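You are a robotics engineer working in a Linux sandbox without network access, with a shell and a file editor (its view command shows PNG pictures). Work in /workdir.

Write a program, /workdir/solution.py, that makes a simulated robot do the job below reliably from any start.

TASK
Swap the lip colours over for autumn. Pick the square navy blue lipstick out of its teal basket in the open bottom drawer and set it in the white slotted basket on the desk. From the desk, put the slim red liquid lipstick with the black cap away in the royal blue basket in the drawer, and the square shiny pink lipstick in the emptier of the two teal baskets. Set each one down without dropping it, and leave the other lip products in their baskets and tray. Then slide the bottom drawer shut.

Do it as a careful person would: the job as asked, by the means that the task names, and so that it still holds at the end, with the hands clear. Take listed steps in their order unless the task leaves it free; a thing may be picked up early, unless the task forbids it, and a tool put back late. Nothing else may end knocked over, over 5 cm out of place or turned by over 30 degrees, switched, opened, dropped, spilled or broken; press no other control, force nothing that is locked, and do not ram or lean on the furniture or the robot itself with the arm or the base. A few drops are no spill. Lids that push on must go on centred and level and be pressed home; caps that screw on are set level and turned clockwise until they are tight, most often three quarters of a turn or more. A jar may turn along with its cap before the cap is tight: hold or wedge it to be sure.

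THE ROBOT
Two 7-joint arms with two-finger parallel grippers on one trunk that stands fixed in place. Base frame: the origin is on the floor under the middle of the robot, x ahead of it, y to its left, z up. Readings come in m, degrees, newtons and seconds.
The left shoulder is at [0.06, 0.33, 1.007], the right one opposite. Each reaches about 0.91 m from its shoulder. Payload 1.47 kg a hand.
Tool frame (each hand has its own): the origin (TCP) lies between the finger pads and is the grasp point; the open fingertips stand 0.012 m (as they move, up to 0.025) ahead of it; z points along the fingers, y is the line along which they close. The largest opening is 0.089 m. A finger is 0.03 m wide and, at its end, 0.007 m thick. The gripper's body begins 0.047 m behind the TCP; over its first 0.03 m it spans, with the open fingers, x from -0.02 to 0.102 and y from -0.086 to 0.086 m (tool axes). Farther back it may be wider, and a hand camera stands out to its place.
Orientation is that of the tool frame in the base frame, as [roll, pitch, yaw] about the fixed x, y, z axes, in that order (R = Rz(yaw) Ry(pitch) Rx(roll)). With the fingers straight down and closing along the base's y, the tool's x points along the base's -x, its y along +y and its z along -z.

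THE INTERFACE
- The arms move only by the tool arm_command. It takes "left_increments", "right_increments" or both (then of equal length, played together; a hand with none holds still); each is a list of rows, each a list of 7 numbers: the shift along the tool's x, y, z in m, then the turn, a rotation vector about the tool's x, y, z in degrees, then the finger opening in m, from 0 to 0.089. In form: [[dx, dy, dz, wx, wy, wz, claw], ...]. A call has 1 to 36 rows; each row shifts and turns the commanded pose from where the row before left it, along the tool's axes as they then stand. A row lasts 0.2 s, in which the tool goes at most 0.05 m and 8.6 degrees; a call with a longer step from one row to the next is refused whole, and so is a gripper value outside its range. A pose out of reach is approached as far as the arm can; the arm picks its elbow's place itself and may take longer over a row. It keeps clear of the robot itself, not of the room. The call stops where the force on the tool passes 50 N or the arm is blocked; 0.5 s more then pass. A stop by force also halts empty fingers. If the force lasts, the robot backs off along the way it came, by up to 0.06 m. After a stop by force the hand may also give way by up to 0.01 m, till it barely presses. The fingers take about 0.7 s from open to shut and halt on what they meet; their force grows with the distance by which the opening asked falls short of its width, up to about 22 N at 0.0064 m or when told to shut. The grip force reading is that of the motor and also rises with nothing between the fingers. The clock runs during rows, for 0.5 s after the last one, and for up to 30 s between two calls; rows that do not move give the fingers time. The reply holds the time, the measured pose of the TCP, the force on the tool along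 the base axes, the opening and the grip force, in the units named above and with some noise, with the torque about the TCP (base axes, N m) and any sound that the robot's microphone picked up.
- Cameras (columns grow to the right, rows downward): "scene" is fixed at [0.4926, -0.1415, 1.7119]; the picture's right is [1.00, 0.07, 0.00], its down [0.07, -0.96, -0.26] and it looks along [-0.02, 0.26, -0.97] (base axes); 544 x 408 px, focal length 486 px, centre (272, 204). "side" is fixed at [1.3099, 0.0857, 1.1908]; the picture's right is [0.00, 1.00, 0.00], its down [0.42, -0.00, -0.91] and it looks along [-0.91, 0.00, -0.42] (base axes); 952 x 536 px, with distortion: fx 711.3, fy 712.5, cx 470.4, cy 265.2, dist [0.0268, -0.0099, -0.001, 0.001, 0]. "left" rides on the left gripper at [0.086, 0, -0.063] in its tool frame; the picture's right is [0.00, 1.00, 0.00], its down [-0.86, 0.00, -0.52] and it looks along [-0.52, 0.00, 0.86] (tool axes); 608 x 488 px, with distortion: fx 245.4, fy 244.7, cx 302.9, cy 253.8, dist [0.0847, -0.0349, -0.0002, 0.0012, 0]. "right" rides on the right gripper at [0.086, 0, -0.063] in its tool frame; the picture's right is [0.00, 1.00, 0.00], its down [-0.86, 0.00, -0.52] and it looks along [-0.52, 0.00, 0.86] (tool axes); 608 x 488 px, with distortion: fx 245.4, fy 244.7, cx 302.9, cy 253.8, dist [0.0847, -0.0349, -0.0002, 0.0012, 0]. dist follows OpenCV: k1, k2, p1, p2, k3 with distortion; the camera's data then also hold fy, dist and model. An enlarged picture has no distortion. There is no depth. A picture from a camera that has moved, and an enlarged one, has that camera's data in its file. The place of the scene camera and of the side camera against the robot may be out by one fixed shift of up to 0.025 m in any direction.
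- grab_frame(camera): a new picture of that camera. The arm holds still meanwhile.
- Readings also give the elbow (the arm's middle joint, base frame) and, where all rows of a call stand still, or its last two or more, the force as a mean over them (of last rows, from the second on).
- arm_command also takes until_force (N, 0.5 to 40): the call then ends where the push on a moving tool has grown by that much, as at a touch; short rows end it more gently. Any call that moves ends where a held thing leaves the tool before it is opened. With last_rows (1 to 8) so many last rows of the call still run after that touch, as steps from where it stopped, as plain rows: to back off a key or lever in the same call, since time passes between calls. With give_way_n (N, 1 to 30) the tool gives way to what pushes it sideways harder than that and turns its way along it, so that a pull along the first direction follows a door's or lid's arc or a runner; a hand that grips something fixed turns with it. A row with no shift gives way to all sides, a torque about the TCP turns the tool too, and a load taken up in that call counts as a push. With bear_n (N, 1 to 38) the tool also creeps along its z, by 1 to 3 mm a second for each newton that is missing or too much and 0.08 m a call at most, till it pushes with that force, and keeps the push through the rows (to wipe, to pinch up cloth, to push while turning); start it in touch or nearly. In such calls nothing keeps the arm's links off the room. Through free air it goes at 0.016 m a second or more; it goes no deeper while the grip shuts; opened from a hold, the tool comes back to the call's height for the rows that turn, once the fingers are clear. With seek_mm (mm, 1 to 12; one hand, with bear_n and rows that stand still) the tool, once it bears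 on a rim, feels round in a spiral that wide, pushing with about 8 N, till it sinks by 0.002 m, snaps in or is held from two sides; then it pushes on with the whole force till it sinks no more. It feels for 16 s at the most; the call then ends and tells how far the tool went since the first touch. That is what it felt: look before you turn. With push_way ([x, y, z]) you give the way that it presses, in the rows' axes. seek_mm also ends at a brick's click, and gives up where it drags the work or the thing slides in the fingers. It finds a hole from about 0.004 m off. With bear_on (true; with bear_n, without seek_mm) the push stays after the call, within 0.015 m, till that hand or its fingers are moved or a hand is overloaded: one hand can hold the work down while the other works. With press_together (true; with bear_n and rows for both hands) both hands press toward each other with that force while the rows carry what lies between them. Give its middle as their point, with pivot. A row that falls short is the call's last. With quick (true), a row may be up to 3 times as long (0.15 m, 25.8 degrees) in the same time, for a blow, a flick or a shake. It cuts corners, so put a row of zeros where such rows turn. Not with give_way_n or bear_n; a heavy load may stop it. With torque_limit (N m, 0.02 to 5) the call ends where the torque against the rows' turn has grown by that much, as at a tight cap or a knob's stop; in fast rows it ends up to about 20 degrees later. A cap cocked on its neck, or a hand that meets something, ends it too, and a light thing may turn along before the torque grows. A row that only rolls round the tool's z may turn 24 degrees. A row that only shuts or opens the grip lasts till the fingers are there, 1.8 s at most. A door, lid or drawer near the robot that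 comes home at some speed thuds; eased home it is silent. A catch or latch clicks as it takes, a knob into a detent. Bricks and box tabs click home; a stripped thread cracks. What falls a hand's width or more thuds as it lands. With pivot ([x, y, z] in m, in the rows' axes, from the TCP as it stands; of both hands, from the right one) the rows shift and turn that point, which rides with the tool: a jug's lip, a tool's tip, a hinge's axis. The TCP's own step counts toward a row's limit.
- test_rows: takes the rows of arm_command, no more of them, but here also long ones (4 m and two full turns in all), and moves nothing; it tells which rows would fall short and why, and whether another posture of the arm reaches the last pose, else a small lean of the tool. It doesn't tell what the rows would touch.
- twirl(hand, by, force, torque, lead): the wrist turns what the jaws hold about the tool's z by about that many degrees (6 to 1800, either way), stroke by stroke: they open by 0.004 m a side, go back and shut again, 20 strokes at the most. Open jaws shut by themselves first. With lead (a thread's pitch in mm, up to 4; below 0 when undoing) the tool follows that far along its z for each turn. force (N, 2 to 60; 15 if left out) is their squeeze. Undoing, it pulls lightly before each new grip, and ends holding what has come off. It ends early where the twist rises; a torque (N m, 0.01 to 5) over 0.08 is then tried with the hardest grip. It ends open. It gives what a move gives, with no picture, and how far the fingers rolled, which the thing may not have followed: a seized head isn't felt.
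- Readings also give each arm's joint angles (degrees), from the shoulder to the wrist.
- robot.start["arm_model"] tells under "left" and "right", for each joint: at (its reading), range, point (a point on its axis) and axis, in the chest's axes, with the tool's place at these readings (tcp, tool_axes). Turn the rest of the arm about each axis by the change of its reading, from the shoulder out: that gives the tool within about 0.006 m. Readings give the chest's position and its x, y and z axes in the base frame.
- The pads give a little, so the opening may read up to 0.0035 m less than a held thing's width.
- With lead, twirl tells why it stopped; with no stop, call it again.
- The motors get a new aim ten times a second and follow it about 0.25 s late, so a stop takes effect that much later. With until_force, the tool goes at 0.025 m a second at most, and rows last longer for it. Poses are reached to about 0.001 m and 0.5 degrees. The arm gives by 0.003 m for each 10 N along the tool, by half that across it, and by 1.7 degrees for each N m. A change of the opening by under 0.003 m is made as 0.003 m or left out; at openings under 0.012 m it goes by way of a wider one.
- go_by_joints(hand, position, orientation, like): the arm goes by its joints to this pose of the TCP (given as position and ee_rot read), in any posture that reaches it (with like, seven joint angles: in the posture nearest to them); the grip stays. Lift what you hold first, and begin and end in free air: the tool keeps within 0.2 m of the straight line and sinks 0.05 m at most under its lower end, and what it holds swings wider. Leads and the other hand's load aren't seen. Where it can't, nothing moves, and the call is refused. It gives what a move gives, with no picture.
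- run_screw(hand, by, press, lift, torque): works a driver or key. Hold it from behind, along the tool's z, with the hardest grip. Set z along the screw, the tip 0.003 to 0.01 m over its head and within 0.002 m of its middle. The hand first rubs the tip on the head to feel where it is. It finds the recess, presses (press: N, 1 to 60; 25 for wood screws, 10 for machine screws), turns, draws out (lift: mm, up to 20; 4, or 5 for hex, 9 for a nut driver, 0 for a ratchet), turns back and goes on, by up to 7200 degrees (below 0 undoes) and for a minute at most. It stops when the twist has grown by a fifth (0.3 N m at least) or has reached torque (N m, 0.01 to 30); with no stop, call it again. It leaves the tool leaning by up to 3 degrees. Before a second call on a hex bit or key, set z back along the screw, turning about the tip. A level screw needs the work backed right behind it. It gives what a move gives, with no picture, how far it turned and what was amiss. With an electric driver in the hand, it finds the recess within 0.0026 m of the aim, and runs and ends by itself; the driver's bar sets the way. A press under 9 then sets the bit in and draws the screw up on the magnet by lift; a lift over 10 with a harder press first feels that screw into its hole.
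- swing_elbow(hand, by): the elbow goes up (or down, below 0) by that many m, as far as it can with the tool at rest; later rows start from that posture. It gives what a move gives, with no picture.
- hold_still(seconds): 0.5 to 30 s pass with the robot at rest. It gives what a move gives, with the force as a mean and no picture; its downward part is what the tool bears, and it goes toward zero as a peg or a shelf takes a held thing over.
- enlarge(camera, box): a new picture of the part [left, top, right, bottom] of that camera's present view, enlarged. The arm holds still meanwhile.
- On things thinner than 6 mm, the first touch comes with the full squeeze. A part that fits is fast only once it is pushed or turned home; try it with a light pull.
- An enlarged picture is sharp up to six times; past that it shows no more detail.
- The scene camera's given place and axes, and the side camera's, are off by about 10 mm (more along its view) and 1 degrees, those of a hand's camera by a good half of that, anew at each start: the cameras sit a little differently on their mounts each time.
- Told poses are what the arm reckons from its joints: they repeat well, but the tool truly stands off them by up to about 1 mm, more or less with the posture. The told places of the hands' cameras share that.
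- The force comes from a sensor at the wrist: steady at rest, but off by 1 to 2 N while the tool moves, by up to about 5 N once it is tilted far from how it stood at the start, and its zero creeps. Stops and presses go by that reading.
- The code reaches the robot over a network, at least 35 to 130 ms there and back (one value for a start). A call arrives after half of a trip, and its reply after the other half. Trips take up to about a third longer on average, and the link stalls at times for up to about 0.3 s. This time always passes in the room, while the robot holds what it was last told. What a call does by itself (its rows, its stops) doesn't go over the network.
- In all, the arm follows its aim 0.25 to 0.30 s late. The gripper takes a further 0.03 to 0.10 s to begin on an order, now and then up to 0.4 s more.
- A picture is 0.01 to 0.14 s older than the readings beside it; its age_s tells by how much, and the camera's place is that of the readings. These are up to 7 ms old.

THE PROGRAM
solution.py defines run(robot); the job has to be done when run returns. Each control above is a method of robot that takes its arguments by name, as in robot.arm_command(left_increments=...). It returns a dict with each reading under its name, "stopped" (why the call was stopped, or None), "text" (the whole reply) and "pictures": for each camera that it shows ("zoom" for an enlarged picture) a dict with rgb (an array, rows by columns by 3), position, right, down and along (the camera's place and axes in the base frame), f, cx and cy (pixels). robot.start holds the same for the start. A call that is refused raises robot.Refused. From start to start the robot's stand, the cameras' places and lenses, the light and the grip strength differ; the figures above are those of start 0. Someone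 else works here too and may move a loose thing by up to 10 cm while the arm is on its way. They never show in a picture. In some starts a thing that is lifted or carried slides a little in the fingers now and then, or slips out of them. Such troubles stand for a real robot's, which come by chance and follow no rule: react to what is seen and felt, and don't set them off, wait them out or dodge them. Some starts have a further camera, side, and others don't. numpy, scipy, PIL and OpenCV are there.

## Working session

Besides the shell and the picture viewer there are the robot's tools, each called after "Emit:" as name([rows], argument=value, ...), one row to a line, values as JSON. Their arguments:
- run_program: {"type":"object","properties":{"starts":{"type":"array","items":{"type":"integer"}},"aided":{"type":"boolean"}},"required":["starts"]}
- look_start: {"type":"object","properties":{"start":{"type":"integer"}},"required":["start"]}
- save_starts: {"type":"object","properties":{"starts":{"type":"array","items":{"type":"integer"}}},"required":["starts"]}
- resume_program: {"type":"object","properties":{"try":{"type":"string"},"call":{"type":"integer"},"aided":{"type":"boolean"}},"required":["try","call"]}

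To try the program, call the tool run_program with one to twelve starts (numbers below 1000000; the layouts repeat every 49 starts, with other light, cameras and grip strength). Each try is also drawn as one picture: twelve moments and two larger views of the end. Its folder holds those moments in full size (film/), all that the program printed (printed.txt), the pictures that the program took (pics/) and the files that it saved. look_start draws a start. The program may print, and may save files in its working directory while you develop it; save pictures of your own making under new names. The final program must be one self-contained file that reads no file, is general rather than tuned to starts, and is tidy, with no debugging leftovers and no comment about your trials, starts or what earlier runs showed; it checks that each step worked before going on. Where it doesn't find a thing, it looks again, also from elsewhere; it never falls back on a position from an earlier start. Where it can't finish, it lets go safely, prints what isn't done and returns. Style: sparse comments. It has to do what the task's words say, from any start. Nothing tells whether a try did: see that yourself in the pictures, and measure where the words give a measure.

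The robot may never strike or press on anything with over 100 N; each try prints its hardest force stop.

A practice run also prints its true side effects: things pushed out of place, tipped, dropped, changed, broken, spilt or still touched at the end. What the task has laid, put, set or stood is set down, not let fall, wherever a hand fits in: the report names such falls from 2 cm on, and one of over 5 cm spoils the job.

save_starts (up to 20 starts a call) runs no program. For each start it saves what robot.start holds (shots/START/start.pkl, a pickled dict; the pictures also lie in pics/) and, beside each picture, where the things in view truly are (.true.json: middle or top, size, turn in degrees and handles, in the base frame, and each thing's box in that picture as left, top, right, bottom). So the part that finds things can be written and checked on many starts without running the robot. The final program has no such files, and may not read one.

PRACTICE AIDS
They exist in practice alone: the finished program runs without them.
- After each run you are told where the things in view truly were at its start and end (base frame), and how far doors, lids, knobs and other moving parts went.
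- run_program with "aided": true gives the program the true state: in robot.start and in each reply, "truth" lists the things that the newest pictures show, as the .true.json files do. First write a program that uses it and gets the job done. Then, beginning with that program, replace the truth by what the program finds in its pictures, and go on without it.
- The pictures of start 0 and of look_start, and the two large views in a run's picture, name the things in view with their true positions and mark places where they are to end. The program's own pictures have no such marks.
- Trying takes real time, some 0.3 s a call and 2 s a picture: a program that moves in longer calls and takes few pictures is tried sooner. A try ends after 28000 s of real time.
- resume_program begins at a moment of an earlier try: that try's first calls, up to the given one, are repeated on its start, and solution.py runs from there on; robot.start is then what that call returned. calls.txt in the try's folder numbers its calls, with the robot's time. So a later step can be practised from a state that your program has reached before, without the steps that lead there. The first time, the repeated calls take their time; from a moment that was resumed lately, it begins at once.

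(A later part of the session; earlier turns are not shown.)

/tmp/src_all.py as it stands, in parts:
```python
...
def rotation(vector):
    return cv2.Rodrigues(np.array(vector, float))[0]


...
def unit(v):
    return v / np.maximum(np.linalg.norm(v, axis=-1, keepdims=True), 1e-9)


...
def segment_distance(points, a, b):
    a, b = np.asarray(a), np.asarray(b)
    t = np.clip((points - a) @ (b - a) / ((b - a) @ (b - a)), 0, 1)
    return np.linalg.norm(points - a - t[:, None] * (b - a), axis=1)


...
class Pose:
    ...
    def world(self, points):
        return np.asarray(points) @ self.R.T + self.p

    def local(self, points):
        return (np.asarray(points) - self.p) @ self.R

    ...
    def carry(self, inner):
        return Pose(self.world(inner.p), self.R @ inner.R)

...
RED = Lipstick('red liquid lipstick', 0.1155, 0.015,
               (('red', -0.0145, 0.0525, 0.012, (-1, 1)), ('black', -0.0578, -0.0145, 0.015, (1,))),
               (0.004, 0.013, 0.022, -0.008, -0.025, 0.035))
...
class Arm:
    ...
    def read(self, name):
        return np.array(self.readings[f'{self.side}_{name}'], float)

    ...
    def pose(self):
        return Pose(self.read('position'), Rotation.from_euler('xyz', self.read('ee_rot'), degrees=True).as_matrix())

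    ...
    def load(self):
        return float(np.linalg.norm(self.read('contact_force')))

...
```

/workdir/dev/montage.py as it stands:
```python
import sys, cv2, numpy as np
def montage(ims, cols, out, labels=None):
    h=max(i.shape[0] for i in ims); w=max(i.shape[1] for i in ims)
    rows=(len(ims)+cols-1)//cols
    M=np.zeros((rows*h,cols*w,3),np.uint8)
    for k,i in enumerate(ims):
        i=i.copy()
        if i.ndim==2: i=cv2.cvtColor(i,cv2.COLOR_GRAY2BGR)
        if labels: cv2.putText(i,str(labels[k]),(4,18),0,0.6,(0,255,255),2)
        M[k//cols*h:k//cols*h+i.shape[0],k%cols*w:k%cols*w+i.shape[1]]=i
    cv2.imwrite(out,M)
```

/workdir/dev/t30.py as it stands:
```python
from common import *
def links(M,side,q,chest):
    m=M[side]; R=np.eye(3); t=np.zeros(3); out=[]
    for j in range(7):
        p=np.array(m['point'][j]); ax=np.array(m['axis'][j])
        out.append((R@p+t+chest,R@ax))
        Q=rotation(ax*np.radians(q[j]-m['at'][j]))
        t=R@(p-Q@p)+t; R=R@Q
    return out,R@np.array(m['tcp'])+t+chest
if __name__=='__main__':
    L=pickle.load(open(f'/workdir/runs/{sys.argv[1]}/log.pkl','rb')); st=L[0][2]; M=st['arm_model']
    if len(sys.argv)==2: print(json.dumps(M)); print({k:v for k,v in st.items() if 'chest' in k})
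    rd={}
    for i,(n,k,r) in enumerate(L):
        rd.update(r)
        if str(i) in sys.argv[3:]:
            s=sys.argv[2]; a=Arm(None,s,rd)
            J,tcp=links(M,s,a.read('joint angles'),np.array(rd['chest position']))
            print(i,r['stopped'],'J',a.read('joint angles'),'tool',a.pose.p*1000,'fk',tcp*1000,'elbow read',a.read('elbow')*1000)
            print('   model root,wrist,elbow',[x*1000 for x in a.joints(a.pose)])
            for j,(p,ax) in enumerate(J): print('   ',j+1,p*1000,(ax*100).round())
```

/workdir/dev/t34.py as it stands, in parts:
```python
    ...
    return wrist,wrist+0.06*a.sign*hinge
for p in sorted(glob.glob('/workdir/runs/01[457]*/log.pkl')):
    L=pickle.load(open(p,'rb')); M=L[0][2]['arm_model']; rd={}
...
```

Emit:
run_program(starts=[44,34,838933,266005,342737,207899,253175,203511,863512,986307,121651,307524], aided=true)

```text
start 44: the program ran to its end; ended at 215 s after 84 calls; force stops 0; side effects: none; picture: runs/020_start44/film.png
truly, at the start (base frame, m): navy-cased mocha lipstick middle [0.459, -0.148, 0.74], turned 163.0 degrees; white basket top [0.67, 0.15, 0.722], turned -90.0 degrees; red liquid lipstick middle [0.46, 0.106, 0.728], turned 180.0 degrees; blue basket top [0.493, -0.297, 0.73], turned 179.0 degrees; pink-cased rose lipstick middle [0.53, 0.11, 0.735], turned 180.0 degrees; nudes basket top [0.482, -0.132, 0.73], turned -179.0 degrees; lip drawer middle [0.55, -0.233, 0.747], slid to 0.32 (shut 0.0, open 0.32); pink-cased rose lipstick cap middle [0.53, 0.11, 0.767], turned 180.0 degrees; beige concealer middle [0.46, -0.448, 0.928], turned 180.0 degrees; white basket middle [0.67, 0.15, 0.748], turned -90.0 degrees; bronzer compact lid middle [0.535, -0.43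, 0.93], turned to -0.0 degrees (shut 0.0, open 125.0); bronzer compact middle [0.535, -0.43, 0.924], turned 180.0 degrees; red liquid lipstick cap middle [0.46, 0.086, 0.728], turned 180.0 degrees; hand mirror middle [0.55, -0.52, 1.026], turned -172.0 degrees; teal-cased black mascara middle [0.475, -0.451, 0.832], turned 180.0 degrees; blush compact middle [0.625, -0.43, 0.924], turned 180.0 degrees
truly, at the end (base frame, m): navy-cased mocha lipstick middle [0.654, 0.15, 0.732], turned -91.0 degrees; white basket top [0.671, 0.149, 0.722], turned -90.0 degrees; red liquid lipstick middle [0.493, -0.6, 0.738], turned 175.0 degrees; pink-cased rose lipstick middle [0.483, -0.453, 0.745], turned -179.0 degrees; lip drawer middle [0.55, -0.553, 0.747], slid to -0.0 (shut 0.0, open 0.32); beige concealer middle [0.46, -0.448, 0.928], turned 180.0 degrees; hand mirror middle [0.55, -0.52, 1.026], turned -172.0 degrees; bronzer compact lid middle [0.535, -0.43, 0.93], turned to -0.0 degrees (shut 0.0, open 125.0); bronzer compact middle [0.535, -0.43, 0.924], turned 180.0 degrees; face drawer middle [0.55, -0.553, 0.939], slid to 0.0 (shut 0.0, open 0.32); comb middle [0.55, -0.67, 1.022], turned 174.0 degrees; blush compact middle [0.625, -0.43, 0.924], turned 180.0 degrees; pink-cased rose lipstick cap middle [0.483, -0.453, 0.777], turned -179.0 degrees; eye drawer middle [0.55, -0.553, 0.843], slid to 0.0 (shut 0.0, open 0.32); green eyeshadow palette middle [0.585, -0.43, 0.828], turned 180.0 degrees; nudes basket middle [0.481, -0.452, 0.756], turned -179.0 degrees
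truly, parts that move: lip drawer slides from 0 (shut) to 320 (open) mm: 320 at the start, -0 to 320 on the way, -0 at the end; bronzer compact lid turns from 0 (shut) to 125 (open) degrees: -0 at the start, -0 to -0 on the way, -0 at the end; face drawer slides from 0 (shut) to 320 (open) mm: 0 at the start, 0 to 0 on the way, 0 at the end; eye drawer slides from 0 (shut) to 320 (open) mm: 0 at the start, 0 to 0 on the way, 0 at the end; clear-capped taupe lipstick sleeve turns from 0 (shut) to 540 (open) degrees: 0 at the start, 0 to 0 on the way, 0 at the end

start 34: the program ran to its end; ended at 202 s after 76 calls; force stops 0; side effects: none; picture: runs/020_start34/film.png
truly, at the start (base frame, m): navy-cased mocha lipstick middle [0.509, -0.098, 0.74], turned 163.0 degrees; white basket top [0.72, 0.2, 0.722], turned -90.0 degrees; red liquid lipstick middle [0.51, 0.156, 0.728], turned 180.0 degrees; blue basket top [0.543, -0.247, 0.73], turned 179.0 degrees; pink-cased rose lipstick middle [0.58, 0.16, 0.735], turned 180.0 degrees; nudes basket top [0.532, -0.083, 0.73], turned -179.0 degrees; lip drawer middle [0.6, -0.183, 0.747], slid to 0.32 (shut 0.0, open 0.32); beige concealer middle [0.51, -0.398, 0.928], turned 180.0 degrees; bronzer compact lid middle [0.585, -0.38, 0.93], turned to -0.0 degrees (shut 0.0, open 125.0); bronzer compact middle [0.585, -0.38, 0.924], turned 180.0 degrees; pink-cased rose lipstick cap middle [0.58, 0.16, 0.767], turned 180.0 degrees; beige concealer cap middle [0.51, -0.419, 0.928], turned 180.0 degrees; red liquid lipstick cap middle [0.51, 0.136, 0.728], turned 180.0 degrees; hand mirror middle [0.6, -0.47, 1.026], turned -172.0 degrees; teal-cased black mascara middle [0.525, -0.401, 0.832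], turned 180.0 degrees; nude lip liner middle [0.498, -0.415, 0.828], turned 180.0 degrees
truly, at the end (base frame, m): navy-cased mocha lipstick middle [0.703, 0.2, 0.732], turned -90.0 degrees; white basket top [0.72, 0.2, 0.722], turned -90.0 degrees; red liquid lipstick middle [0.543, -0.553, 0.738], turned 179.0 degrees; pink-cased rose lipstick middle [0.525, -0.402, 0.745], turned -179.0 degrees; lip drawer middle [0.6, -0.503, 0.747], slid to -0.0 (shut 0.0, open 0.32); beige concealer middle [0.51, -0.398, 0.928], turned 180.0 degrees; beige concealer cap middle [0.51, -0.419, 0.928], turned 180.0 degrees; hand mirror middle [0.6, -0.47, 1.026], turned -172.0 degrees; bronzer compact lid middle [0.585, -0.38, 0.93], turned to -0.0 degrees (shut 0.0, open 125.0); nude lip liner middle [0.498, -0.415, 0.828], turned 180.0 degrees; face drawer middle [0.6, -0.503, 0.939], slid to 0.0 (shut 0.0, open 0.32); teal-cased black mascara middle [0.525, -0.401, 0.832], turned 180.0 degrees; comb middle [0.6, -0.62, 1.022], turned 174.0 degrees; pink-cased rose lipstick cap middle [0.525, -0.402, 0.777], turned -179.0 degrees; eye drawer middle [0.6, -0.503, 0.843], slid to 0.0 (shut 0.0, open 0.32); blush compact lid middle [0.675, -0.38, 0.93], turned to -0.0 degrees (shut 0.0, open 125.0)
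truly, parts that move: lip drawer slides from 0 (shut) to 320 (open) mm: 320 at the start, -0 to 320 on the way, -0 at the end; bronzer compact lid turns from 0 (shut) to 125 (open) degrees: -0 at the start, -0 to -0 on the way, -0 at the end; face drawer slides from 0 (shut) to 320 (open) mm: 0 at the start, 0 to 0 on the way, 0 at the end; clear-capped taupe lipstick sleeve turns from 0 (shut) to 540 (open) degrees: 0 at the start, 0 to 0 on the way, 0 at the end; blush compact lid turns from 0 (shut) to 125 (open) degrees: -0 at the start, -0 to -0 on the way, -0 at the end; eye drawer slides from 0 (shut) to 320 (open) mm: 0 at the start, 0 to 0 on the way, 0 at the end

start 838933: the program ran to its end; ended at 204 s after 74 calls; force stops 0; side effects: none; picture: runs/020_start838933/film.png
truly, at the start (base frame, m): navy-cased mocha lipstick middle [0.509, 0.002, 0.74], turned 163.0 degrees; white basket top [0.72, 0.3, 0.722], turned -90.0 degrees; red liquid lipstick middle [0.51, 0.256, 0.728], turned 180.0 degrees; blue basket top [0.543, -0.147, 0.73], turned 179.0 degrees; pink-cased rose lipstick middle [0.58, 0.26, 0.735], turned 180.0 degrees; nudes basket top [0.532, 0.017, 0.73], turned -179.0 degrees; lip drawer middle [0.6, -0.083, 0.747], slid to 0.32 (shut 0.0, open 0.32); beige concealer middle [0.51, -0.298, 0.928], turned 180.0 degrees; pink-cased rose lipstick cap middle [0.58, 0.26, 0.767], turned 180.0 degrees; beige concealer cap middle [0.51, -0.319, 0.928], turned 180.0 degrees; bronzer compact lid middle [0.585, -0.28, 0.93], turned to -0.0 degrees (shut 0.0, open 125.0); red liquid lipstick cap middle [0.51, 0.236, 0.728], turned 180.0 degrees; copper lip gloss middle [0.518, -0.137, 0.738], turned 177.0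 degrees; blue basket middle [0.543, -0.147, 0.756], turned 179.0 degrees; navy-cased mocha lipstick cap middle [0.499, -0.03, 0.74], turned 163.0 degrees; copper lip gloss cap middle [0.517, -0.158, 0.738], turned 177.0 degrees
truly, at the end (base frame, m): navy-cased mocha lipstick middle [0.705, 0.3, 0.732], turned -90.0 degrees; white basket top [0.72, 0.3, 0.722], turned -90.0 degrees; red liquid lipstick middle [0.531, -0.449, 0.746], turned 178.0 degrees; pink-cased rose lipstick middle [0.531, -0.311, 0.745], turned -179.0 degrees; lip drawer middle [0.6, -0.403, 0.747], slid to -0.0 (shut 0.0, open 0.32); hand mirror middle [0.6, -0.37, 1.026], turned -172.0 degrees; beige concealer cap middle [0.51, -0.319, 0.928], turned 180.0 degrees; beige concealer middle [0.51, -0.298, 0.928], turned 180.0 degrees; comb middle [0.6, -0.52, 1.022], turned 174.0 degrees; face drawer middle [0.6, -0.403, 0.939], slid to 0.0 (shut 0.0, open 0.32); bronzer compact lid middle [0.585, -0.28, 0.93], turned to -0.0 degrees (shut 0.0, open 125.0); eye drawer middle [0.6, -0.403, 0.843], slid to 0.0 (shut 0.0, open 0.32); pink-cased rose lipstick cap middle [0.531, -0.311, 0.777], turned -179.0 degrees
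truly, parts that move: lip drawer slides from 0 (shut) to 320 (open) mm: 320 at the start, -0 to 320 on the way, -0 at the end; bronzer compact lid turns from 0 (shut) to 125 (open) degrees: -0 at the start, -0 to -0 on the way, -0 at the end; face drawer slides from 0 (shut) to 320 (open) mm: 0 at the start, 0 to 0 on the way, 0 at the end; eye drawer slides from 0 (shut) to 320 (open) mm: 0 at the start, 0 to 0 on the way, 0 at the end; clear-capped taupe lipstick sleeve turns from 0 (shut) to 540 (open) degrees: 0 at the start, 0 to 0 on the way, 0 at the end; green eyeshadow palette lid turns from 0 (shut) to 125 (open) degrees: -0 at the start, -0 to -0 on the way, -0 at the end

start 266005: the program ran to its end; ended at 209 s after 74 calls; force stops 0; side effects: none; picture: runs/020_start266005/film.png
truly, at the start (base frame, m): navy-cased mocha lipstick middle [0.609, -0.098, 0.74], turned 163.0 degrees; white basket top [0.82, 0.2, 0.722], turned -90.0 degrees; red liquid lipstick middle [0.61, 0.156, 0.728], turned 180.0 degrees; blue basket top [0.643, -0.247, 0.73], turned 179.0 degrees; pink-cased rose lipstick middle [0.68, 0.16, 0.735], turned 180.0 degrees; nudes basket top [0.632, -0.083, 0.73], turned -179.0 degrees; lip drawer middle [0.7, -0.183, 0.747], slid to 0.32 (shut 0.0, open 0.32); pink-cased rose lipstick cap middle [0.68, 0.16, 0.767], turned 180.0 degrees; red liquid lipstick cap middle [0.61, 0.136, 0.728], turned 180.0 degrees; copper lip gloss middle [0.618, -0.237, 0.738], turned 177.0 degrees; blue basket middle [0.643, -0.247, 0.756], turned 179.0 degrees; copper lip gloss cap middle [0.617, -0.258, 0.738], turned 177.0 degrees; navy-cased mocha lipstick cap middle [0.599, -0.13, 0.74], turned 163.0 degrees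; plum liquid lipstick middle [0.639, -0.237, 0.738], turned 177.0 degrees; plum liquid lipstick cap middle [0.638, -0.259, 0.738], turned 177.0 degrees; black-cased dark red lipstick middle [0.663, -0.225, 0.739], turned 177.0 degrees
truly, at the end (base frame, m): navy-cased mocha lipstick middle [0.804, 0.2, 0.732], turned -90.0 degrees; white basket top [0.82, 0.2, 0.722], turned -90.0 degrees; red liquid lipstick middle [0.646, -0.551, 0.746], turned 176.0 degrees; pink-cased rose lipstick middle [0.633, -0.401, 0.745], turned -179.0 degrees; lip drawer middle [0.7, -0.503, 0.747], slid to -0.0 (shut 0.0, open 0.32); hand mirror middle [0.7, -0.47, 1.026], turned -172.0 degrees; contour palette lid middle [0.632, -0.61, 0.93], turned to -0.0 degrees (shut 0.0, open 125.0)
truly, parts that move: lip drawer slides from 0 (shut) to 320 (open) mm: 320 at the start, -0 to 320 on the way, -0 at the end; clear-capped taupe lipstick sleeve turns from 0 (shut) to 540 (open) degrees: 0 at the start, 0 to 0 on the way, 0 at the end; green eyeshadow palette lid turns from 0 (shut) to 125 (open) degrees: -0 at the start, -0 to -0 on the way, -0 at the end; contour palette lid turns from 0 (shut) to 125 (open) degrees: -0 at the start, -0 to -0 on the way, -0 at the end

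start 342737: the program ran to its end; ended at 234 s after 87 calls; force stops 0; side effects: none; picture: runs/020_start342737/film.png
truly, at the start (base frame, m): navy-cased mocha lipstick middle [0.459, -0.148, 0.74], turned 163.0 degrees; white basket top [0.67, 0.15, 0.722], turned -90.0 degrees; red liquid lipstick middle [0.46, 0.106, 0.728], turned 180.0 degrees; blue basket top [0.493, -0.297, 0.73], turned 179.0 degrees; pink-cased rose lipstick middle [0.53, 0.11, 0.735], turned 180.0 degrees; nudes basket top [0.482, -0.132, 0.73], turned -179.0 degrees; lip drawer middle [0.55, -0.233, 0.747], slid to 0.32 (shut 0.0, open 0.32); beige concealer middle [0.46, -0.448, 0.928], turned 180.0 degrees; bronzer compact lid middle [0.535, -0.43, 0.93], turned to -0.0 degrees (shut 0.0, open 125.0); bronzer compact middle [0.535, -0.43, 0.924], turned 180.0 degrees; pink-cased rose lipstick cap middle [0.53, 0.11, 0.767], turned 180.0 degrees; red liquid lipstick cap middle [0.46, 0.086, 0.728], turned 180.0 degrees; hand mirror middle [0.55, -0.52, 1.026], turned -172.0 degrees; blush compact lid middle [0.625, -0.43, 0.93], turned to -0.0 degrees (shut 0.0, open 125.0); teal-cased black mascara middle [0.475, -0.451, 0.832], turned 180.0 degrees; nude lip liner middle [0.448, -0.465, 0.828], turned 180.0 degrees
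truly, at the end (base frame, m): navy-cased mocha lipstick middle [0.654, 0.153, 0.732], turned -75.0 degrees; white basket top [0.67, 0.15, 0.722], turned -90.0 degrees; red liquid lipstick middle [0.5, -0.601, 0.747], turned 176.0 degrees; pink-cased rose lipstick middle [0.483, -0.452, 0.745], turned -179.0 degrees; lip drawer middle [0.55, -0.553, 0.747], slid to -0.0 (shut 0.0, open 0.32); hand mirror middle [0.55, -0.52, 1.026], turned -172.0 degrees; bronzer compact lid middle [0.535, -0.43, 0.93], turned to -0.0 degrees (shut 0.0, open 125.0); face drawer middle [0.55, -0.553, 0.939], slid to 0.0 (shut 0.0, open 0.32); comb middle [0.55, -0.67, 1.022], turned 174.0 degrees; blush compact lid middle [0.625, -0.43, 0.93], turned to -0.0 degrees (shut 0.0, open 125.0); violet-cased blue mascara middle [0.448, -0.624, 0.833], turned -179.0 degrees; pink-cased rose lipstick cap middle [0.483, -0.452, 0.777], turned -179.0 degrees; green liquid eyeshadow middle [0.475, -0.628, 0.832], turned 177.0 degrees; eye drawer middle [0.55, -0.553, 0.843], slid to 0.0 (shut 0.0, open 0.32); gold liquid eyeshadow middle [0.505, -0.607, 0.832], turned -176.0 degrees; green eyeshadow palette lid middle [0.585, -0.43, 0.834], turned to -0.0 degrees (shut 0.0, open 125.0)
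truly, parts that move: lip drawer slides from 0 (shut) to 320 (open) mm: 320 at the start, -0 to 320 on the way, -0 at the end; bronzer compact lid turns from 0 (shut) to 125 (open) degrees: -0 at the start, -0 to -0 on the way, -0 at the end; blush compact lid turns from 0 (shut) to 125 (open) degrees: -0 at the start, -0 to -0 on the way, -0 at the end; face drawer slides from 0 (shut) to 320 (open) mm: 0 at the start, 0 to 0 on the way, 0 at the end; clear-capped taupe lipstick sleeve turns from 0 (shut) to 540 (open) degrees: 0 at the start, 0 to 0 on the way, 0 at the end; green eyeshadow palette lid turns from 0 (shut) to 125 (open) degrees: -0 at the start, -0 to -0 on the way, -0 at the end; eye drawer slides from 0 (shut) to 320 (open) mm: 0 at the start, 0 to 0 on the way, 0 at the end

start 207899: the program ran to its end; ended at 212 s after 76 calls; force stops 0; side effects: none; picture: runs/020_start207899/film.png
truly, at the start (base frame, m): navy-cased mocha lipstick middle [0.509, -0.098, 0.74], turned 163.0 degrees; white basket top [0.72, 0.2, 0.722], turned -90.0 degrees; red liquid lipstick middle [0.51, 0.156, 0.728], turned 180.0 degrees; blue basket top [0.543, -0.247, 0.73], turned 179.0 degrees; pink-cased rose lipstick middle [0.58, 0.16, 0.735], turned 180.0 degrees; nudes basket top [0.532, -0.083, 0.73], turned -179.0 degrees; lip drawer middle [0.6, -0.183, 0.747], slid to 0.32 (shut 0.0, open 0.32); bronzer compact lid middle [0.585, -0.38, 0.93], turned to -0.0 degrees (shut 0.0, open 125.0); bronzer compact middle [0.585, -0.38, 0.924], turned 180.0 degrees; teal-cased black mascara middle [0.525, -0.401, 0.832], turned 180.0 degrees; blue basket middle [0.543, -0.247, 0.756], turned 179.0 degrees; copper lip gloss middle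 [0.518, -0.237, 0.738], turned 177.0 degrees; blush compact lid middle [0.675, -0.38, 0.93], turned to -0.0 degrees (shut 0.0, open 125.0); blush compact middle [0.675, -0.38, 0.924], turned 180.0 degrees; plum liquid lipstick middle [0.539, -0.237, 0.738], turned 177.0 degrees; copper lip gloss cap middle [0.517, -0.258, 0.738], turned 177.0 degrees
truly, at the end (base frame, m): navy-cased mocha lipstick middle [0.702, 0.2, 0.732], turned -90.0 degrees; white basket top [0.72, 0.2, 0.722], turned -90.0 degrees; red liquid lipstick middle [0.551, -0.551, 0.748], turned 174.0 degrees; pink-cased rose lipstick middle [0.532, -0.411, 0.745], turned -179.0 degrees; nudes basket top [0.532, -0.402, 0.73], turned -179.0 degrees; lip drawer middle [0.6, -0.503, 0.747], slid to 0.0 (shut 0.0, open 0.32); hand mirror middle [0.6, -0.47, 1.026], turned -172.0 degrees; face drawer middle [0.6, -0.503, 0.939], slid to 0.0 (shut 0.0, open 0.32); comb middle [0.6, -0.62, 1.022], turned 174.0 degrees; violet-cased blue mascara cap middle [0.499, -0.597, 0.833], turned -179.0 degrees; pink-cased rose lipstick cap middle [0.532, -0.411, 0.777], turned -179.0 degrees; eye drawer middle [0.6, -0.503, 0.843], slid to 0.0 (shut 0.0, open 0.32)
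truly, parts that move: lip drawer slides from 0 (shut) to 320 (open) mm: 320 at the start, -0 to 320 on the way, 0 at the end; bronzer compact lid turns from 0 (shut) to 125 (open) degrees: -0 at the start, -0 to -0 on the way, -0 at the end; blush compact lid turns from 0 (shut) to 125 (open) degrees: -0 at the start, -0 to -0 on the way, -0 at the end; face drawer slides from 0 (shut) to 320 (open) mm: 0 at the start, 0 to 0 on the way, 0 at the end; eye drawer slides from 0 (shut) to 320 (open) mm: 0 at the start, 0 to 0 on the way, 0 at the end; clear-capped taupe lipstick sleeve turns from 0 (shut) to 540 (open) degrees: 0 at the start, 0 to 0 on the way, 0 at the end; green eyeshadow palette lid turns from 0 (shut) to 125 (open) degrees: -0 at the start, -0 to -0 on the way, -0 at the end

start 253175: the program ran to its end; ended at 208 s after 76 calls; force stops 0; side effects: none; picture: runs/020_start253175/film.png
truly, at the start (base frame, m): navy-cased mocha lipstick middle [0.509, -0.098, 0.74], turned 163.0 degrees; white basket top [0.72, 0.2, 0.722], turned -90.0 degrees; red liquid lipstick middle [0.51, 0.156, 0.728], turned 180.0 degrees; blue basket top [0.543, -0.247, 0.73], turned 179.0 degrees; pink-cased rose lipstick middle [0.58, 0.16, 0.735], turned 180.0 degrees; nudes basket top [0.532, -0.083, 0.73], turned -179.0 degrees; lip drawer middle [0.6, -0.183, 0.747], slid to 0.32 (shut 0.0, open 0.32); beige concealer middle [0.51, -0.398, 0.928], turned 180.0 degrees; bronzer compact lid middle [0.585, -0.38, 0.93], turned to -0.0 degrees (shut 0.0, open 125.0); bronzer compact middle [0.585, -0.38, 0.924], turned 180.0 degrees; teal-cased black mascara middle [0.525, -0.401, 0.832], turned 180.0 degrees; blush compact lid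 middle [0.675, -0.38, 0.93], turned to -0.0 degrees (shut 0.0, open 125.0); nude lip liner middle [0.498, -0.415, 0.828], turned 180.0 degrees; hand mirror middle [0.6, -0.47, 1.026], turned -172.0 degrees; green eyeshadow palette lid middle [0.635, -0.38, 0.834], turned to -0.0 degrees (shut 0.0, open 125.0); blue basket middle [0.543, -0.247, 0.756], turned 179.0 degrees
truly, at the end (base frame, m): navy-cased mocha lipstick middle [0.704, 0.199, 0.732], turned -90.0 degrees; white basket top [0.721, 0.199, 0.722], turned -90.0 degrees; red liquid lipstick middle [0.55, -0.551, 0.747], turned 175.0 degrees; pink-cased rose lipstick middle [0.524, -0.403, 0.745], turned -179.0 degrees; nudes basket top [0.532, -0.403, 0.73], turned -179.0 degrees; lip drawer middle [0.6, -0.503, 0.747], slid to -0.0 (shut 0.0, open 0.32); hand mirror middle [0.6, -0.47, 1.026], turned -172.0 degrees; face drawer middle [0.6, -0.503, 0.939], slid to 0.0 (shut 0.0, open 0.32); comb middle [0.6, -0.62, 1.022], turned 174.0 degrees; pink-cased rose lipstick cap middle [0.524, -0.403, 0.777], turned -179.0 degrees; violet-cased blue mascara cap middle [0.499, -0.597, 0.833], turned -179.0 degrees; green liquid eyeshadow cap middle [0.524, -0.596, 0.832], turned 177.0 degrees; eye drawer middle [0.6, -0.503, 0.843], slid to 0.0 (shut 0.0, open 0.32)
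truly, parts that move: lip drawer slides from 0 (shut) to 320 (open) mm: 320 at the start, -0 to 320 on the way, -0 at the end; bronzer compact lid turns from 0 (shut) to 125 (open) degrees: -0 at the start, -0 to -0 on the way, -0 at the end; blush compact lid turns from 0 (shut) to 125 (open) degrees: -0 at the start, -0 to -0 on the way, -0 at the end; green eyeshadow palette lid turns from 0 (shut) to 125 (open) degrees: -0 at the start, -0 to -0 on the way, -0 at the end; face drawer slides from 0 (shut) to 320 (open) mm: 0 at the start, 0 to 0 on the way, 0 at the end; clear-capped taupe lipstick sleeve turns from 0 (shut) to 540 (open) degrees: 0 at the start, 0 to 0 on the way, 0 at the end; eye drawer slides from 0 (shut) to 320 (open) mm: 0 at the start, 0 to 0 on the way, 0 at the end

start 203511: the program ran to its end; ended at 210 s after 74 calls; force stops 0; side effects: none; picture: runs/020_start203511/film.png
truly, at the start (base frame, m): navy-cased mocha lipstick middle [0.609, -0.098, 0.74], turned 163.0 degrees; white basket top [0.82, 0.2, 0.722], turned -90.0 degrees; red liquid lipstick middle [0.61, 0.156, 0.728], turned 180.0 degrees; blue basket top [0.643, -0.247, 0.73], turned 179.0 degrees; pink-cased rose lipstick middle [0.68, 0.16, 0.735], turned 180.0 degrees; nudes basket top [0.632, -0.083, 0.73], turned -179.0 degrees; lip drawer middle [0.7, -0.183, 0.747], slid to 0.32 (shut 0.0, open 0.32); bronzer compact lid middle [0.685, -0.38, 0.93], turned to -0.0 degrees (shut 0.0, open 125.0); hand mirror middle [0.7, -0.47, 1.026], turned -172.0 degrees; red liquid lipstick cap middle [0.61, 0.136, 0.728], turned 180.0 degrees; navy-cased mocha lipstick cap middle [0.599, -0.13, 0.74], turned 163.0 degrees; copper lip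 gloss middle [0.618, -0.237, 0.738], turned 177.0 degrees; pink-cased rose lipstick cap middle [0.68, 0.16, 0.767], turned 180.0 degrees; blue basket middle [0.643, -0.247, 0.756], turned 179.0 degrees; copper lip gloss cap middle [0.617, -0.258, 0.738], turned 177.0 degrees; plum liquid lipstick middle [0.639, -0.237, 0.738], turned 177.0 degrees
truly, at the end (base frame, m): navy-cased mocha lipstick middle [0.802, 0.199, 0.732], turned -90.0 degrees; white basket top [0.821, 0.2, 0.722], turned -90.0 degrees; red liquid lipstick middle [0.648, -0.551, 0.748], turned 176.0 degrees; pink-cased rose lipstick middle [0.623, -0.411, 0.745], turned -179.0 degrees; lip drawer middle [0.7, -0.503, 0.747], slid to -0.0 (shut 0.0, open 0.32); hand mirror middle [0.7, -0.47, 1.026], turned -172.0 degrees
truly, parts that move: lip drawer slides from 0 (shut) to 320 (open) mm: 320 at the start, -0 to 320 on the way, -0 at the end; bronzer compact lid turns from 0 (shut) to 125 (open) degrees: -0 at the start, -0 to -0 on the way, -0 at the end; clear-capped taupe lipstick sleeve turns from 0 (shut) to 540 (open) degrees: 0 at the start, 0 to 0 on the way, 0 at the end; green eyeshadow palette lid turns from 0 (shut) to 125 (open) degrees: -0 at the start, -0 to -0 on the way, -0 at the end

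start 863512: the program ran to its end; ended at 218 s after 76 calls; force stops 0; side effects: none; picture: runs/020_start863512/film.png
truly, at the start (base frame, m): navy-cased mocha lipstick middle [0.509, -0.098, 0.74], turned 163.0 degrees; white basket top [0.72, 0.2, 0.722], turned -90.0 degrees; red liquid lipstick middle [0.51, 0.156, 0.728], turned 180.0 degrees; blue basket top [0.543, -0.247, 0.73], turned 179.0 degrees; pink-cased rose lipstick middle [0.58, 0.16, 0.735], turned 180.0 degrees; nudes basket top [0.532, -0.083, 0.73], turned -179.0 degrees; lip drawer middle [0.6, -0.183, 0.747], slid to 0.32 (shut 0.0, open 0.32); pink-cased rose lipstick cap middle [0.58, 0.16, 0.767], turned 180.0 degrees; blue basket middle [0.543, -0.247, 0.756], turned 179.0 degrees; navy-cased mocha lipstick cap middle [0.499, -0.13, 0.74], turned 163.0 degrees; copper lip gloss middle [0.518, -0.237, 0.738], turned 177.0 degrees; plum liquid lipstick middle [0.539, -0.237, 0.738], turned 177.0 degrees; red liquid lipstick cap middle [0.51, 0.136, 0.728], turned 180.0 degrees; nudes basket middle [0.532, -0.083, 0.756], turned -179.0 degrees; black-cased dark red lipstick middle [0.563, -0.225, 0.739], turned 177.0 degrees; gold-cased chestnut lipstick middle [0.619, -0.199, 0.757], turned 177.0 degrees
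truly, at the end (base frame, m): navy-cased mocha lipstick middle [0.703, 0.199, 0.732], turned -90.0 degrees; white basket top [0.72, 0.2, 0.722], turned -90.0 degrees; red liquid lipstick middle [0.531, -0.548, 0.745], turned 178.0 degrees; pink-cased rose lipstick middle [0.523, -0.412, 0.745], turned -180.0 degrees; lip drawer middle [0.6, -0.503, 0.747], slid to -0.0 (shut 0.0, open 0.32); hand mirror middle [0.6, -0.47, 1.026], turned -172.0 degrees; contour palette lid middle [0.532, -0.61, 0.93], turned to -0.0 degrees (shut 0.0, open 125.0); face drawer middle [0.6, -0.503, 0.939], slid to 0.0 (shut 0.0, open 0.32); comb middle [0.6, -0.62, 1.022], turned 174.0 degrees; violet-cased blue mascara middle [0.498, -0.574, 0.833], turned -179.0 degrees; green liquid eyeshadow middle [0.525, -0.578, 0.832], turned 177.0 degrees; pink-cased rose lipstick cap middle [0.523, -0.412, 0.777], turned -180.0 degrees; violet-cased blue mascara cap middle [0.499, -0.597, 0.833], turned -179.0 degrees; gold liquid eyeshadow middle [0.555, -0.557, 0.832], turned -176.0 degrees; eye drawer middle [0.6, -0.503, 0.843], slid to 0.0 (shut 0.0, open 0.32)
truly, parts that move: lip drawer slides from 0 (shut) to 320 (open) mm: 320 at the start, -0 to 320 on the way, -0 at the end; pressed foundation compact lid turns from 0 (shut) to 125 (open) degrees: -0 at the start, -0 to -0 on the way, -0 at the end; contour palette lid turns from 0 (shut) to 125 (open) degrees: -0 at the start, -0 to -0 on the way, -0 at the end; face drawer slides from 0 (shut) to 320 (open) mm: 0 at the start, 0 to 0 on the way, 0 at the end; clear-capped taupe lipstick sleeve turns from 0 (shut) to 540 (open) degrees: 0 at the start, 0 to 0 on the way, 0 at the end; green eyeshadow palette lid turns from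 0 (shut) to 125 (open) degrees: -0 at the start, -0 to -0 on the way, -0 at the end; eye drawer slides from 0 (shut) to 320 (open) mm: 0 at the start, 0 to 0 on the way, 0 at the end

start 986307: the program ran to its end; ended at 212 s after 75 calls; force stops 0; side effects: none; picture: runs/020_start986307/film.png
truly, at the start (base frame, m): navy-cased mocha lipstick middle [0.609, -0.098, 0.74], turned 163.0 degrees; white basket top [0.82, 0.2, 0.722], turned -90.0 degrees; red liquid lipstick middle [0.61, 0.156, 0.728], turned 180.0 degrees; blue basket top [0.643, -0.247, 0.73], turned 179.0 degrees; pink-cased rose lipstick middle [0.68, 0.16, 0.735], turned 180.0 degrees; nudes basket top [0.632, -0.083, 0.73], turned -179.0 degrees; lip drawer middle [0.7, -0.183, 0.747], slid to 0.32 (shut 0.0, open 0.32); navy-cased mocha lipstick cap middle [0.599, -0.13, 0.74], turned 163.0 degrees; copper lip gloss middle [0.618, -0.237, 0.738], turned 177.0 degrees; bronzer compact lid middle [0.685, -0.38, 0.93], turned to -0.0 degrees (shut 0.0, open 125.0); blue basket middle [0.643, -0.247, 0.756], turned 179.0 degrees; nudes basket middle [0.632, -0.083, 0.756], turned -179.0 degrees; copper lip gloss cap middle [0.617, -0.258, 0.738], turned 177.0 degrees; plum liquid lipstick middle [0.639, -0.237, 0.738], turned 177.0 degrees; plum liquid lipstick cap middle [0.638, -0.259, 0.738], turned 177.0 degrees; black-cased dark red lipstick middle [0.663, -0.225, 0.739], turned 177.0 degrees
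truly, at the end (base frame, m): navy-cased mocha lipstick middle [0.801, 0.199, 0.732], turned -90.0 degrees; white basket top [0.82, 0.199, 0.722], turned -90.0 degrees; red liquid lipstick middle [0.647, -0.554, 0.747], turned 176.0 degrees; pink-cased rose lipstick middle [0.632, -0.402, 0.745], turned -179.0 degrees; nudes basket top [0.632, -0.402, 0.73], turned -179.0 degrees; lip drawer middle [0.7, -0.503, 0.747], slid to -0.0 (shut 0.0, open 0.32); hand mirror middle [0.7, -0.47, 1.026], turned -172.0 degrees
truly, parts that move: lip drawer slides from 0 (shut) to 320 (open) mm: 320 at the start, -0 to 320 on the way, -0 at the end; bronzer compact lid turns from 0 (shut) to 125 (open) degrees: -0 at the start, -0 to -0 on the way, -0 at the end; clear-capped taupe lipstick sleeve turns from 0 (shut) to 540 (open) degrees: 0 at the start, 0 to 0 on the way, 0 at the end; green eyeshadow palette lid turns from 0 (shut) to 125 (open) degrees: -0 at the start, -0 to -0 on the way, -0 at the end

start 121651: the program ran to its end; ended at 213 s after 75 calls; force stops 0; side effects: none; picture: runs/020_start121651/film.png
truly, at the start (base frame, m): navy-cased mocha lipstick middle [0.609, -0.098, 0.74], turned 163.0 degrees; white basket top [0.82, 0.2, 0.722], turned -90.0 degrees; red liquid lipstick middle [0.61, 0.156, 0.728], turned 180.0 degrees; blue basket top [0.643, -0.247, 0.73], turned 179.0 degrees; pink-cased rose lipstick middle [0.68, 0.16, 0.735], turned 180.0 degrees; nudes basket top [0.632, -0.083, 0.73], turned -179.0 degrees; lip drawer middle [0.7, -0.183, 0.747], slid to 0.32 (shut 0.0, open 0.32); beige concealer middle [0.61, -0.398, 0.928], turned 180.0 degrees; bronzer compact lid middle [0.685, -0.38, 0.93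], turned to -0.0 degrees (shut 0.0, open 125.0); copper lip gloss middle [0.618, -0.237, 0.738], turned 177.0 degrees; blue basket middle [0.643, -0.247, 0.756], turned 179.0 degrees; copper lip gloss cap middle [0.617, -0.258, 0.738], turned 177.0 degrees; navy-cased mocha lipstick cap middle [0.599, -0.13, 0.74], turned 163.0 degrees; plum liquid lipstick middle [0.639, -0.237, 0.738], turned 177.0 degrees; plum liquid lipstick cap middle [0.638, -0.259, 0.738], turned 177.0 degrees; black-cased dark red lipstick middle [0.663, -0.225, 0.739], turned 177.0 degrees
truly, at the end (base frame, m): navy-cased mocha lipstick middle [0.803, 0.198, 0.732], turned -90.0 degrees; white basket top [0.82, 0.2, 0.722], turned -90.0 degrees; red liquid lipstick middle [0.628, -0.555, 0.754], turned 167.0 degrees; pink-cased rose lipstick middle [0.632, -0.412, 0.745], turned -179.0 degrees; lip drawer middle [0.7, -0.503, 0.747], slid to 0.0 (shut 0.0, open 0.32); beige concealer middle [0.61, -0.398, 0.928], turned 180.0 degrees; hand mirror middle [0.7, -0.47, 1.026], turned -172.0 degrees
truly, parts that move: lip drawer slides from 0 (shut) to 320 (open) mm: 320 at the start, -0 to 320 on the way, 0 at the end; bronzer compact lid turns from 0 (shut) to 125 (open) degrees: -0 at the start, -0 to -0 on the way, -0 at the end; clear-capped taupe lipstick sleeve turns from 0 (shut) to 540 (open) degrees: 0 at the start, 0 to 0 on the way, 0 at the end; green eyeshadow palette lid turns from 0 (shut) to 125 (open) degrees: -0 at the start, -0 to -0 on the way, -0 at the end

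start 307524: the program ran to its end; ended at 202 s after 74 calls; force stops 0; side effects: none; picture: runs/020_start307524/film.png
truly, at the start (base frame, m): navy-cased mocha lipstick middle [0.509, 0.002, 0.74], turned 163.0 degrees; white basket top [0.72, 0.3, 0.722], turned -90.0 degrees; red liquid lipstick middle [0.51, 0.256, 0.728], turned 180.0 degrees; blue basket top [0.543, -0.147, 0.73], turned 179.0 degrees; pink-cased rose lipstick middle [0.58, 0.26, 0.735], turned 180.0 degrees; nudes basket top [0.532, 0.017, 0.73], turned -179.0 degrees; lip drawer middle [0.6, -0.083, 0.747], slid to 0.32 (shut 0.0, open 0.32); beige concealer middle [0.51, -0.298, 0.928], turned 180.0 degrees; bronzer compact lid middle [0.585, -0.28, 0.93], turned to -0.0 degrees (shut 0.0, open 125.0); pink-cased rose lipstick cap middle [0.58, 0.26, 0.767], turned 180.0 degrees; teal-cased black mascara middle [0.525, -0.301, 0.832], turned 180.0 degrees; hand mirror middle [0.6, -0.37, 1.026], turned -172.0 degrees; red liquid lipstick cap middle [0.51, 0.236, 0.728], turned 180.0 degrees; blush compact lid middle [0.675, -0.28, 0.93], turned to -0.0 degrees (shut 0.0, open 125.0); blush compact middle [0.675, -0.28, 0.924], turned 180.0 degrees; blue basket middle [0.543, -0.147, 0.756], turned 179.0 degrees
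truly, at the end (base frame, m): navy-cased mocha lipstick middle [0.72, 0.299, 0.732], turned -90.0 degrees; white basket top [0.72, 0.3, 0.722], turned -90.0 degrees; red liquid lipstick middle [0.532, -0.447, 0.746], turned 177.0 degrees; pink-cased rose lipstick middle [0.524, -0.311, 0.745], turned -180.0 degrees; lip drawer middle [0.6, -0.403, 0.747], slid to -0.0 (shut 0.0, open 0.32); hand mirror middle [0.6, -0.37, 1.026], turned -172.0 degrees; beige concealer middle [0.51, -0.298, 0.928], turned 180.0 degrees; comb middle [0.6, -0.52, 1.022], turned 174.0 degrees; face drawer middle [0.6, -0.403, 0.939], slid to 0.0 (shut 0.0, open 0.32); bronzer compact lid middle [0.585, -0.28, 0.93], turned to -0.0 degrees (shut 0.0, open 125.0); eye drawer middle [0.6, -0.403, 0.843], slid to 0.0 (shut 0.0, open 0.32); pink-cased rose lipstick cap middle [0.524, -0.311, 0.777], turned -180.0 degrees
truly, parts that move: lip drawer slides from 0 (shut) to 320 (open) mm: 320 at the start, -0 to 320 on the way, -0 at the end; bronzer compact lid turns from 0 (shut) to 125 (open) degrees: -0 at the start, -0 to -0 on the way, -0 at the end; blush compact lid turns from 0 (shut) to 125 (open) degrees: -0 at the start, -0 to -0 on the way, -0 at the end; face drawer slides from 0 (shut) to 320 (open) mm: 0 at the start, 0 to 0 on the way, 0 at the end; eye drawer slides from 0 (shut) to 320 (open) mm: 0 at the start, 0 to 0 on the way, 0 at the end; clear-capped taupe lipstick sleeve turns from 0 (shut) to 540 (open) degrees: 0 at the start, 0 to 0 on the way, 0 at the end; green eyeshadow palette lid turns from 0 (shut) to 125 (open) degrees: -0 at the start, -0 to -0 on the way, -0 at the end
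```

```bash
cd /workdir && python dev/judge.py 020; grep -h "\] basket" runs/020*/notes.txt | awk '{print $6}' | sort -n | head -3 | tr '\n' ' '; echo "<- lowest rim shares"; cd dev && sed -i 's/01\[457\]\*/020*/' t34.py && python t34.py | grep -B1 gap | cut -c1-70; cd ..; echo "largest set-down/pick offsets:"; grep -H touched runs/020*/notes.txt | sed 's/runs\///; s/\/notes.txt.*touched (/ /; s/).*//' | awk '{s=sqrt($2*$2+$3*$3); if (s>2.2 || $4<-3 || $4>4.5) print}'; echo "red tilt while carried:"; grep -H "TRUE red" runs/020*/notes.txt | awk '$NF<87 || $NF>93' | cut -c1-110
```

```text
020_start121651 [ 700. -183.] 75 calls llll navy [-17, -2, -16] red [-15, 13, -2] pink [1, -10, -11] drawer 0.0
020_start203511 [ 700. -183.] 74 calls llll navy [-19, -1, -16] red [5, 16, -8] pink [-9, -9, -11] drawer -0.0
020_start207899 [ 600. -183.] 76 calls lllr navy [-18, 0, -16] red [8, 16, -8] pink [0, -9, -11] drawer 0.0
020_start253175 [ 600. -183.] 76 calls lllr navy [-17, 0, -16] red [8, 16, -9] pink [-8, 0, -11] drawer -0.0
020_start266005 [ 700. -183.] 74 calls llll navy [-16, 0, -16] red [5, 16, -9] pink [2, 2, -11] drawer -0.0
020_start307524 [600. -83.] 74 calls llll navy [0, -1, -16] red [-11, 20, -10] pink [-8, -8, -11] drawer -0.0
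020_start34 [ 600. -183.] 76 calls lllr navy [-17, 0, -16] red [6, 14, -10] pink [-6, 1, -11] drawer -0.0
020_start342737 [ 550. -233.] 87 calls lrrr navy [-16, 3, -16] red [8, 16, -9] pink [1, 1, -11] drawer -0.0
020_start44 [ 550. -233.] 84 calls lrrr navy [-17, 1, -16] red [0, 17, -18] pink [3, -1, -11] drawer -0.0
020_start838933 [600. -83.] 74 calls llll navy [-15, 0, -16] red [-11, 18, -10] pink [0, -8, -11] drawer -0.0
020_start863512 [ 600. -183.] 76 calls lllr navy [-17, -1, -16] red [-12, 19, -10] pink [-8, -9, -11] drawer -0.0
020_start986307 [ 700. -183.] 75 calls llll navy [-19, 0, -16] red [5, 13, -8] pink [0, 0, -11] drawer -0.0
0.9 0.91 0.95 <- lowest rim shares
020_start342737 [ 550. -233.]
    59 right gap 42 j356 [ 13. -34.  44.] err [0. 0. 1.] [-7.  2.  0.]
    60 right gap 42 j356 [ 13. -34.  44.] err [0. 0. 1.] [-7.  2.  0.]
020_start44 [ 550. -233.]
    54 right gap 44 j356 [ 13. -34.  44.] err [1. 0. 0.] [-7.  2. -0.]
largest set-down/pick offsets:
red tilt while carried:
```

```bash
cd /workdir/dev && cat > t38.py <<'EOF'
from common import *
L=pickle.load(open('/workdir/runs/019_start44/log.pkl','rb')); rd={}; local=None
face=-0.233+0.195-0.32
for i,(n,k,r) in enumerate(L):
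    prev=dict(rd); rd.update(r)
    if 50<=i<=59 and n=='arm_command':
        a=Arm(None,'right',rd); tr=r['truth']; tr=tr['things'] if isinstance(tr,dict) else tr
        T={t['name']:t for t in tr}; b,c=T.get('red liquid lipstick'),T.get('red liquid lipstick cap')
        line=''
        if local is not None:
            P=Arm(None,'right',prev).pose; best=(9,)
            for row in k['right_increments']:
                P=P.carry(Pose(np.array(row[:3]),rotation(np.radians(row[3:6]))))
                pts=P.world(local)
                dh=min(segment_distance(pts,(0.55-0.047,face+0.027,z),(0.55+0.047,face+0.027,z)).min() for z in (0.858,0.954))-0.0075-0.004
                best=min(best,(dh,(pts[:,1].min()-face)))
            line=f'least gap on the way: handle {best[0]*1000:.0f} mm, face {best[1]*1000:.0f} mm'
        if b and c:
            ax=unit(np.array(c['centre'])-b['centre']); mid=a.pose.local(b['centre'])
            if local is None: local=np.linspace(mid-0.04*ax@a.pose.R,mid+0.072*ax@a.pose.R,30)
            print(i,'middle in tool',mid*1000,'axis in tool',(ax@a.pose.R*100).round(),'tilt',b['tilt'],'force',a.read('contact_force'),line)
        else: print(i,'not in view',line)
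print(RED)
print([t for t in (L[0][2]['truth']['things'] if isinstance(L[0][2]['truth'],dict) else L[0][2]['truth']) if 'red liq' in t['name']])
EOF
python t38.py
```

```text
50 middle in tool [-8.6  0.1 26.4] axis in tool [-94.   1.  34.] tilt 90 force [-0.5  0.4 -0.1] 
51 middle in tool [-9.1 -0.3 26.3] axis in tool [-94.   1.  34.] tilt 90 force [-0.5  0.2 -0.3] least gap on the way: handle 9 mm, face 10 mm
53 middle in tool [-8.9  0.4 25.6] axis in tool [-94.   0.  34.] tilt 99 force [-0.4  0.2  0. ] least gap on the way: handle 6 mm, face 14 mm
55 middle in tool [-8.7  0.5 25.6] axis in tool [-94.  -2.  34.] tilt 96 force [-0.1  0.1  0.1] least gap on the way: handle 32 mm, face 17 mm
57 middle in tool [-9.2  0.3 23.6] axis in tool [-98.   1.  19.] tilt 79 force [0.  0.1 0.1] least gap on the way: handle -3 mm, face 10 mm
58 middle in tool [-9.7 -0.1 24.3] axis in tool [-99.   2.  14.] tilt 79 force [-0.2  0.2 -0.1] least gap on the way: handle 18 mm, face 10 mm
59 middle in tool [-9.7 -0.4 24.2] axis in tool [-99.   2.  14.] tilt 79 force [-0.1 -0.1  1. ] least gap on the way: handle 74 mm, face 11 mm
Lipstick(name='red liquid lipstick', length=0.1155, width=0.015, parts=(('red', -0.0145, 0.0525, 0.012, (-1, 1)), ('black', -0.0578, -0.0145, 0.015, (1,))), holds=(0.004, 0.013, 0.022, -0.008, -0.025, 0.035), mirror=False, pose=None, upright=False, quality=0.0)
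[{'name': 'red liquid lipstick', 'centre': [0.46, 0.106, 0.728], 'size': [0.015, 0.015, 0.088], 'yaw': 180.0, 'tilt': 90, 'foot_top_z': [0.72, 0.735]}, {'name': 'red liquid lipstick cap', 'centre': [0.46, 0.086, 0.728], 'size': [0.015, 0.015, 0.103], 'yaw': 180.0, 'tilt': 90, 'foot_top_z': [0.72, 0.735]}]
```

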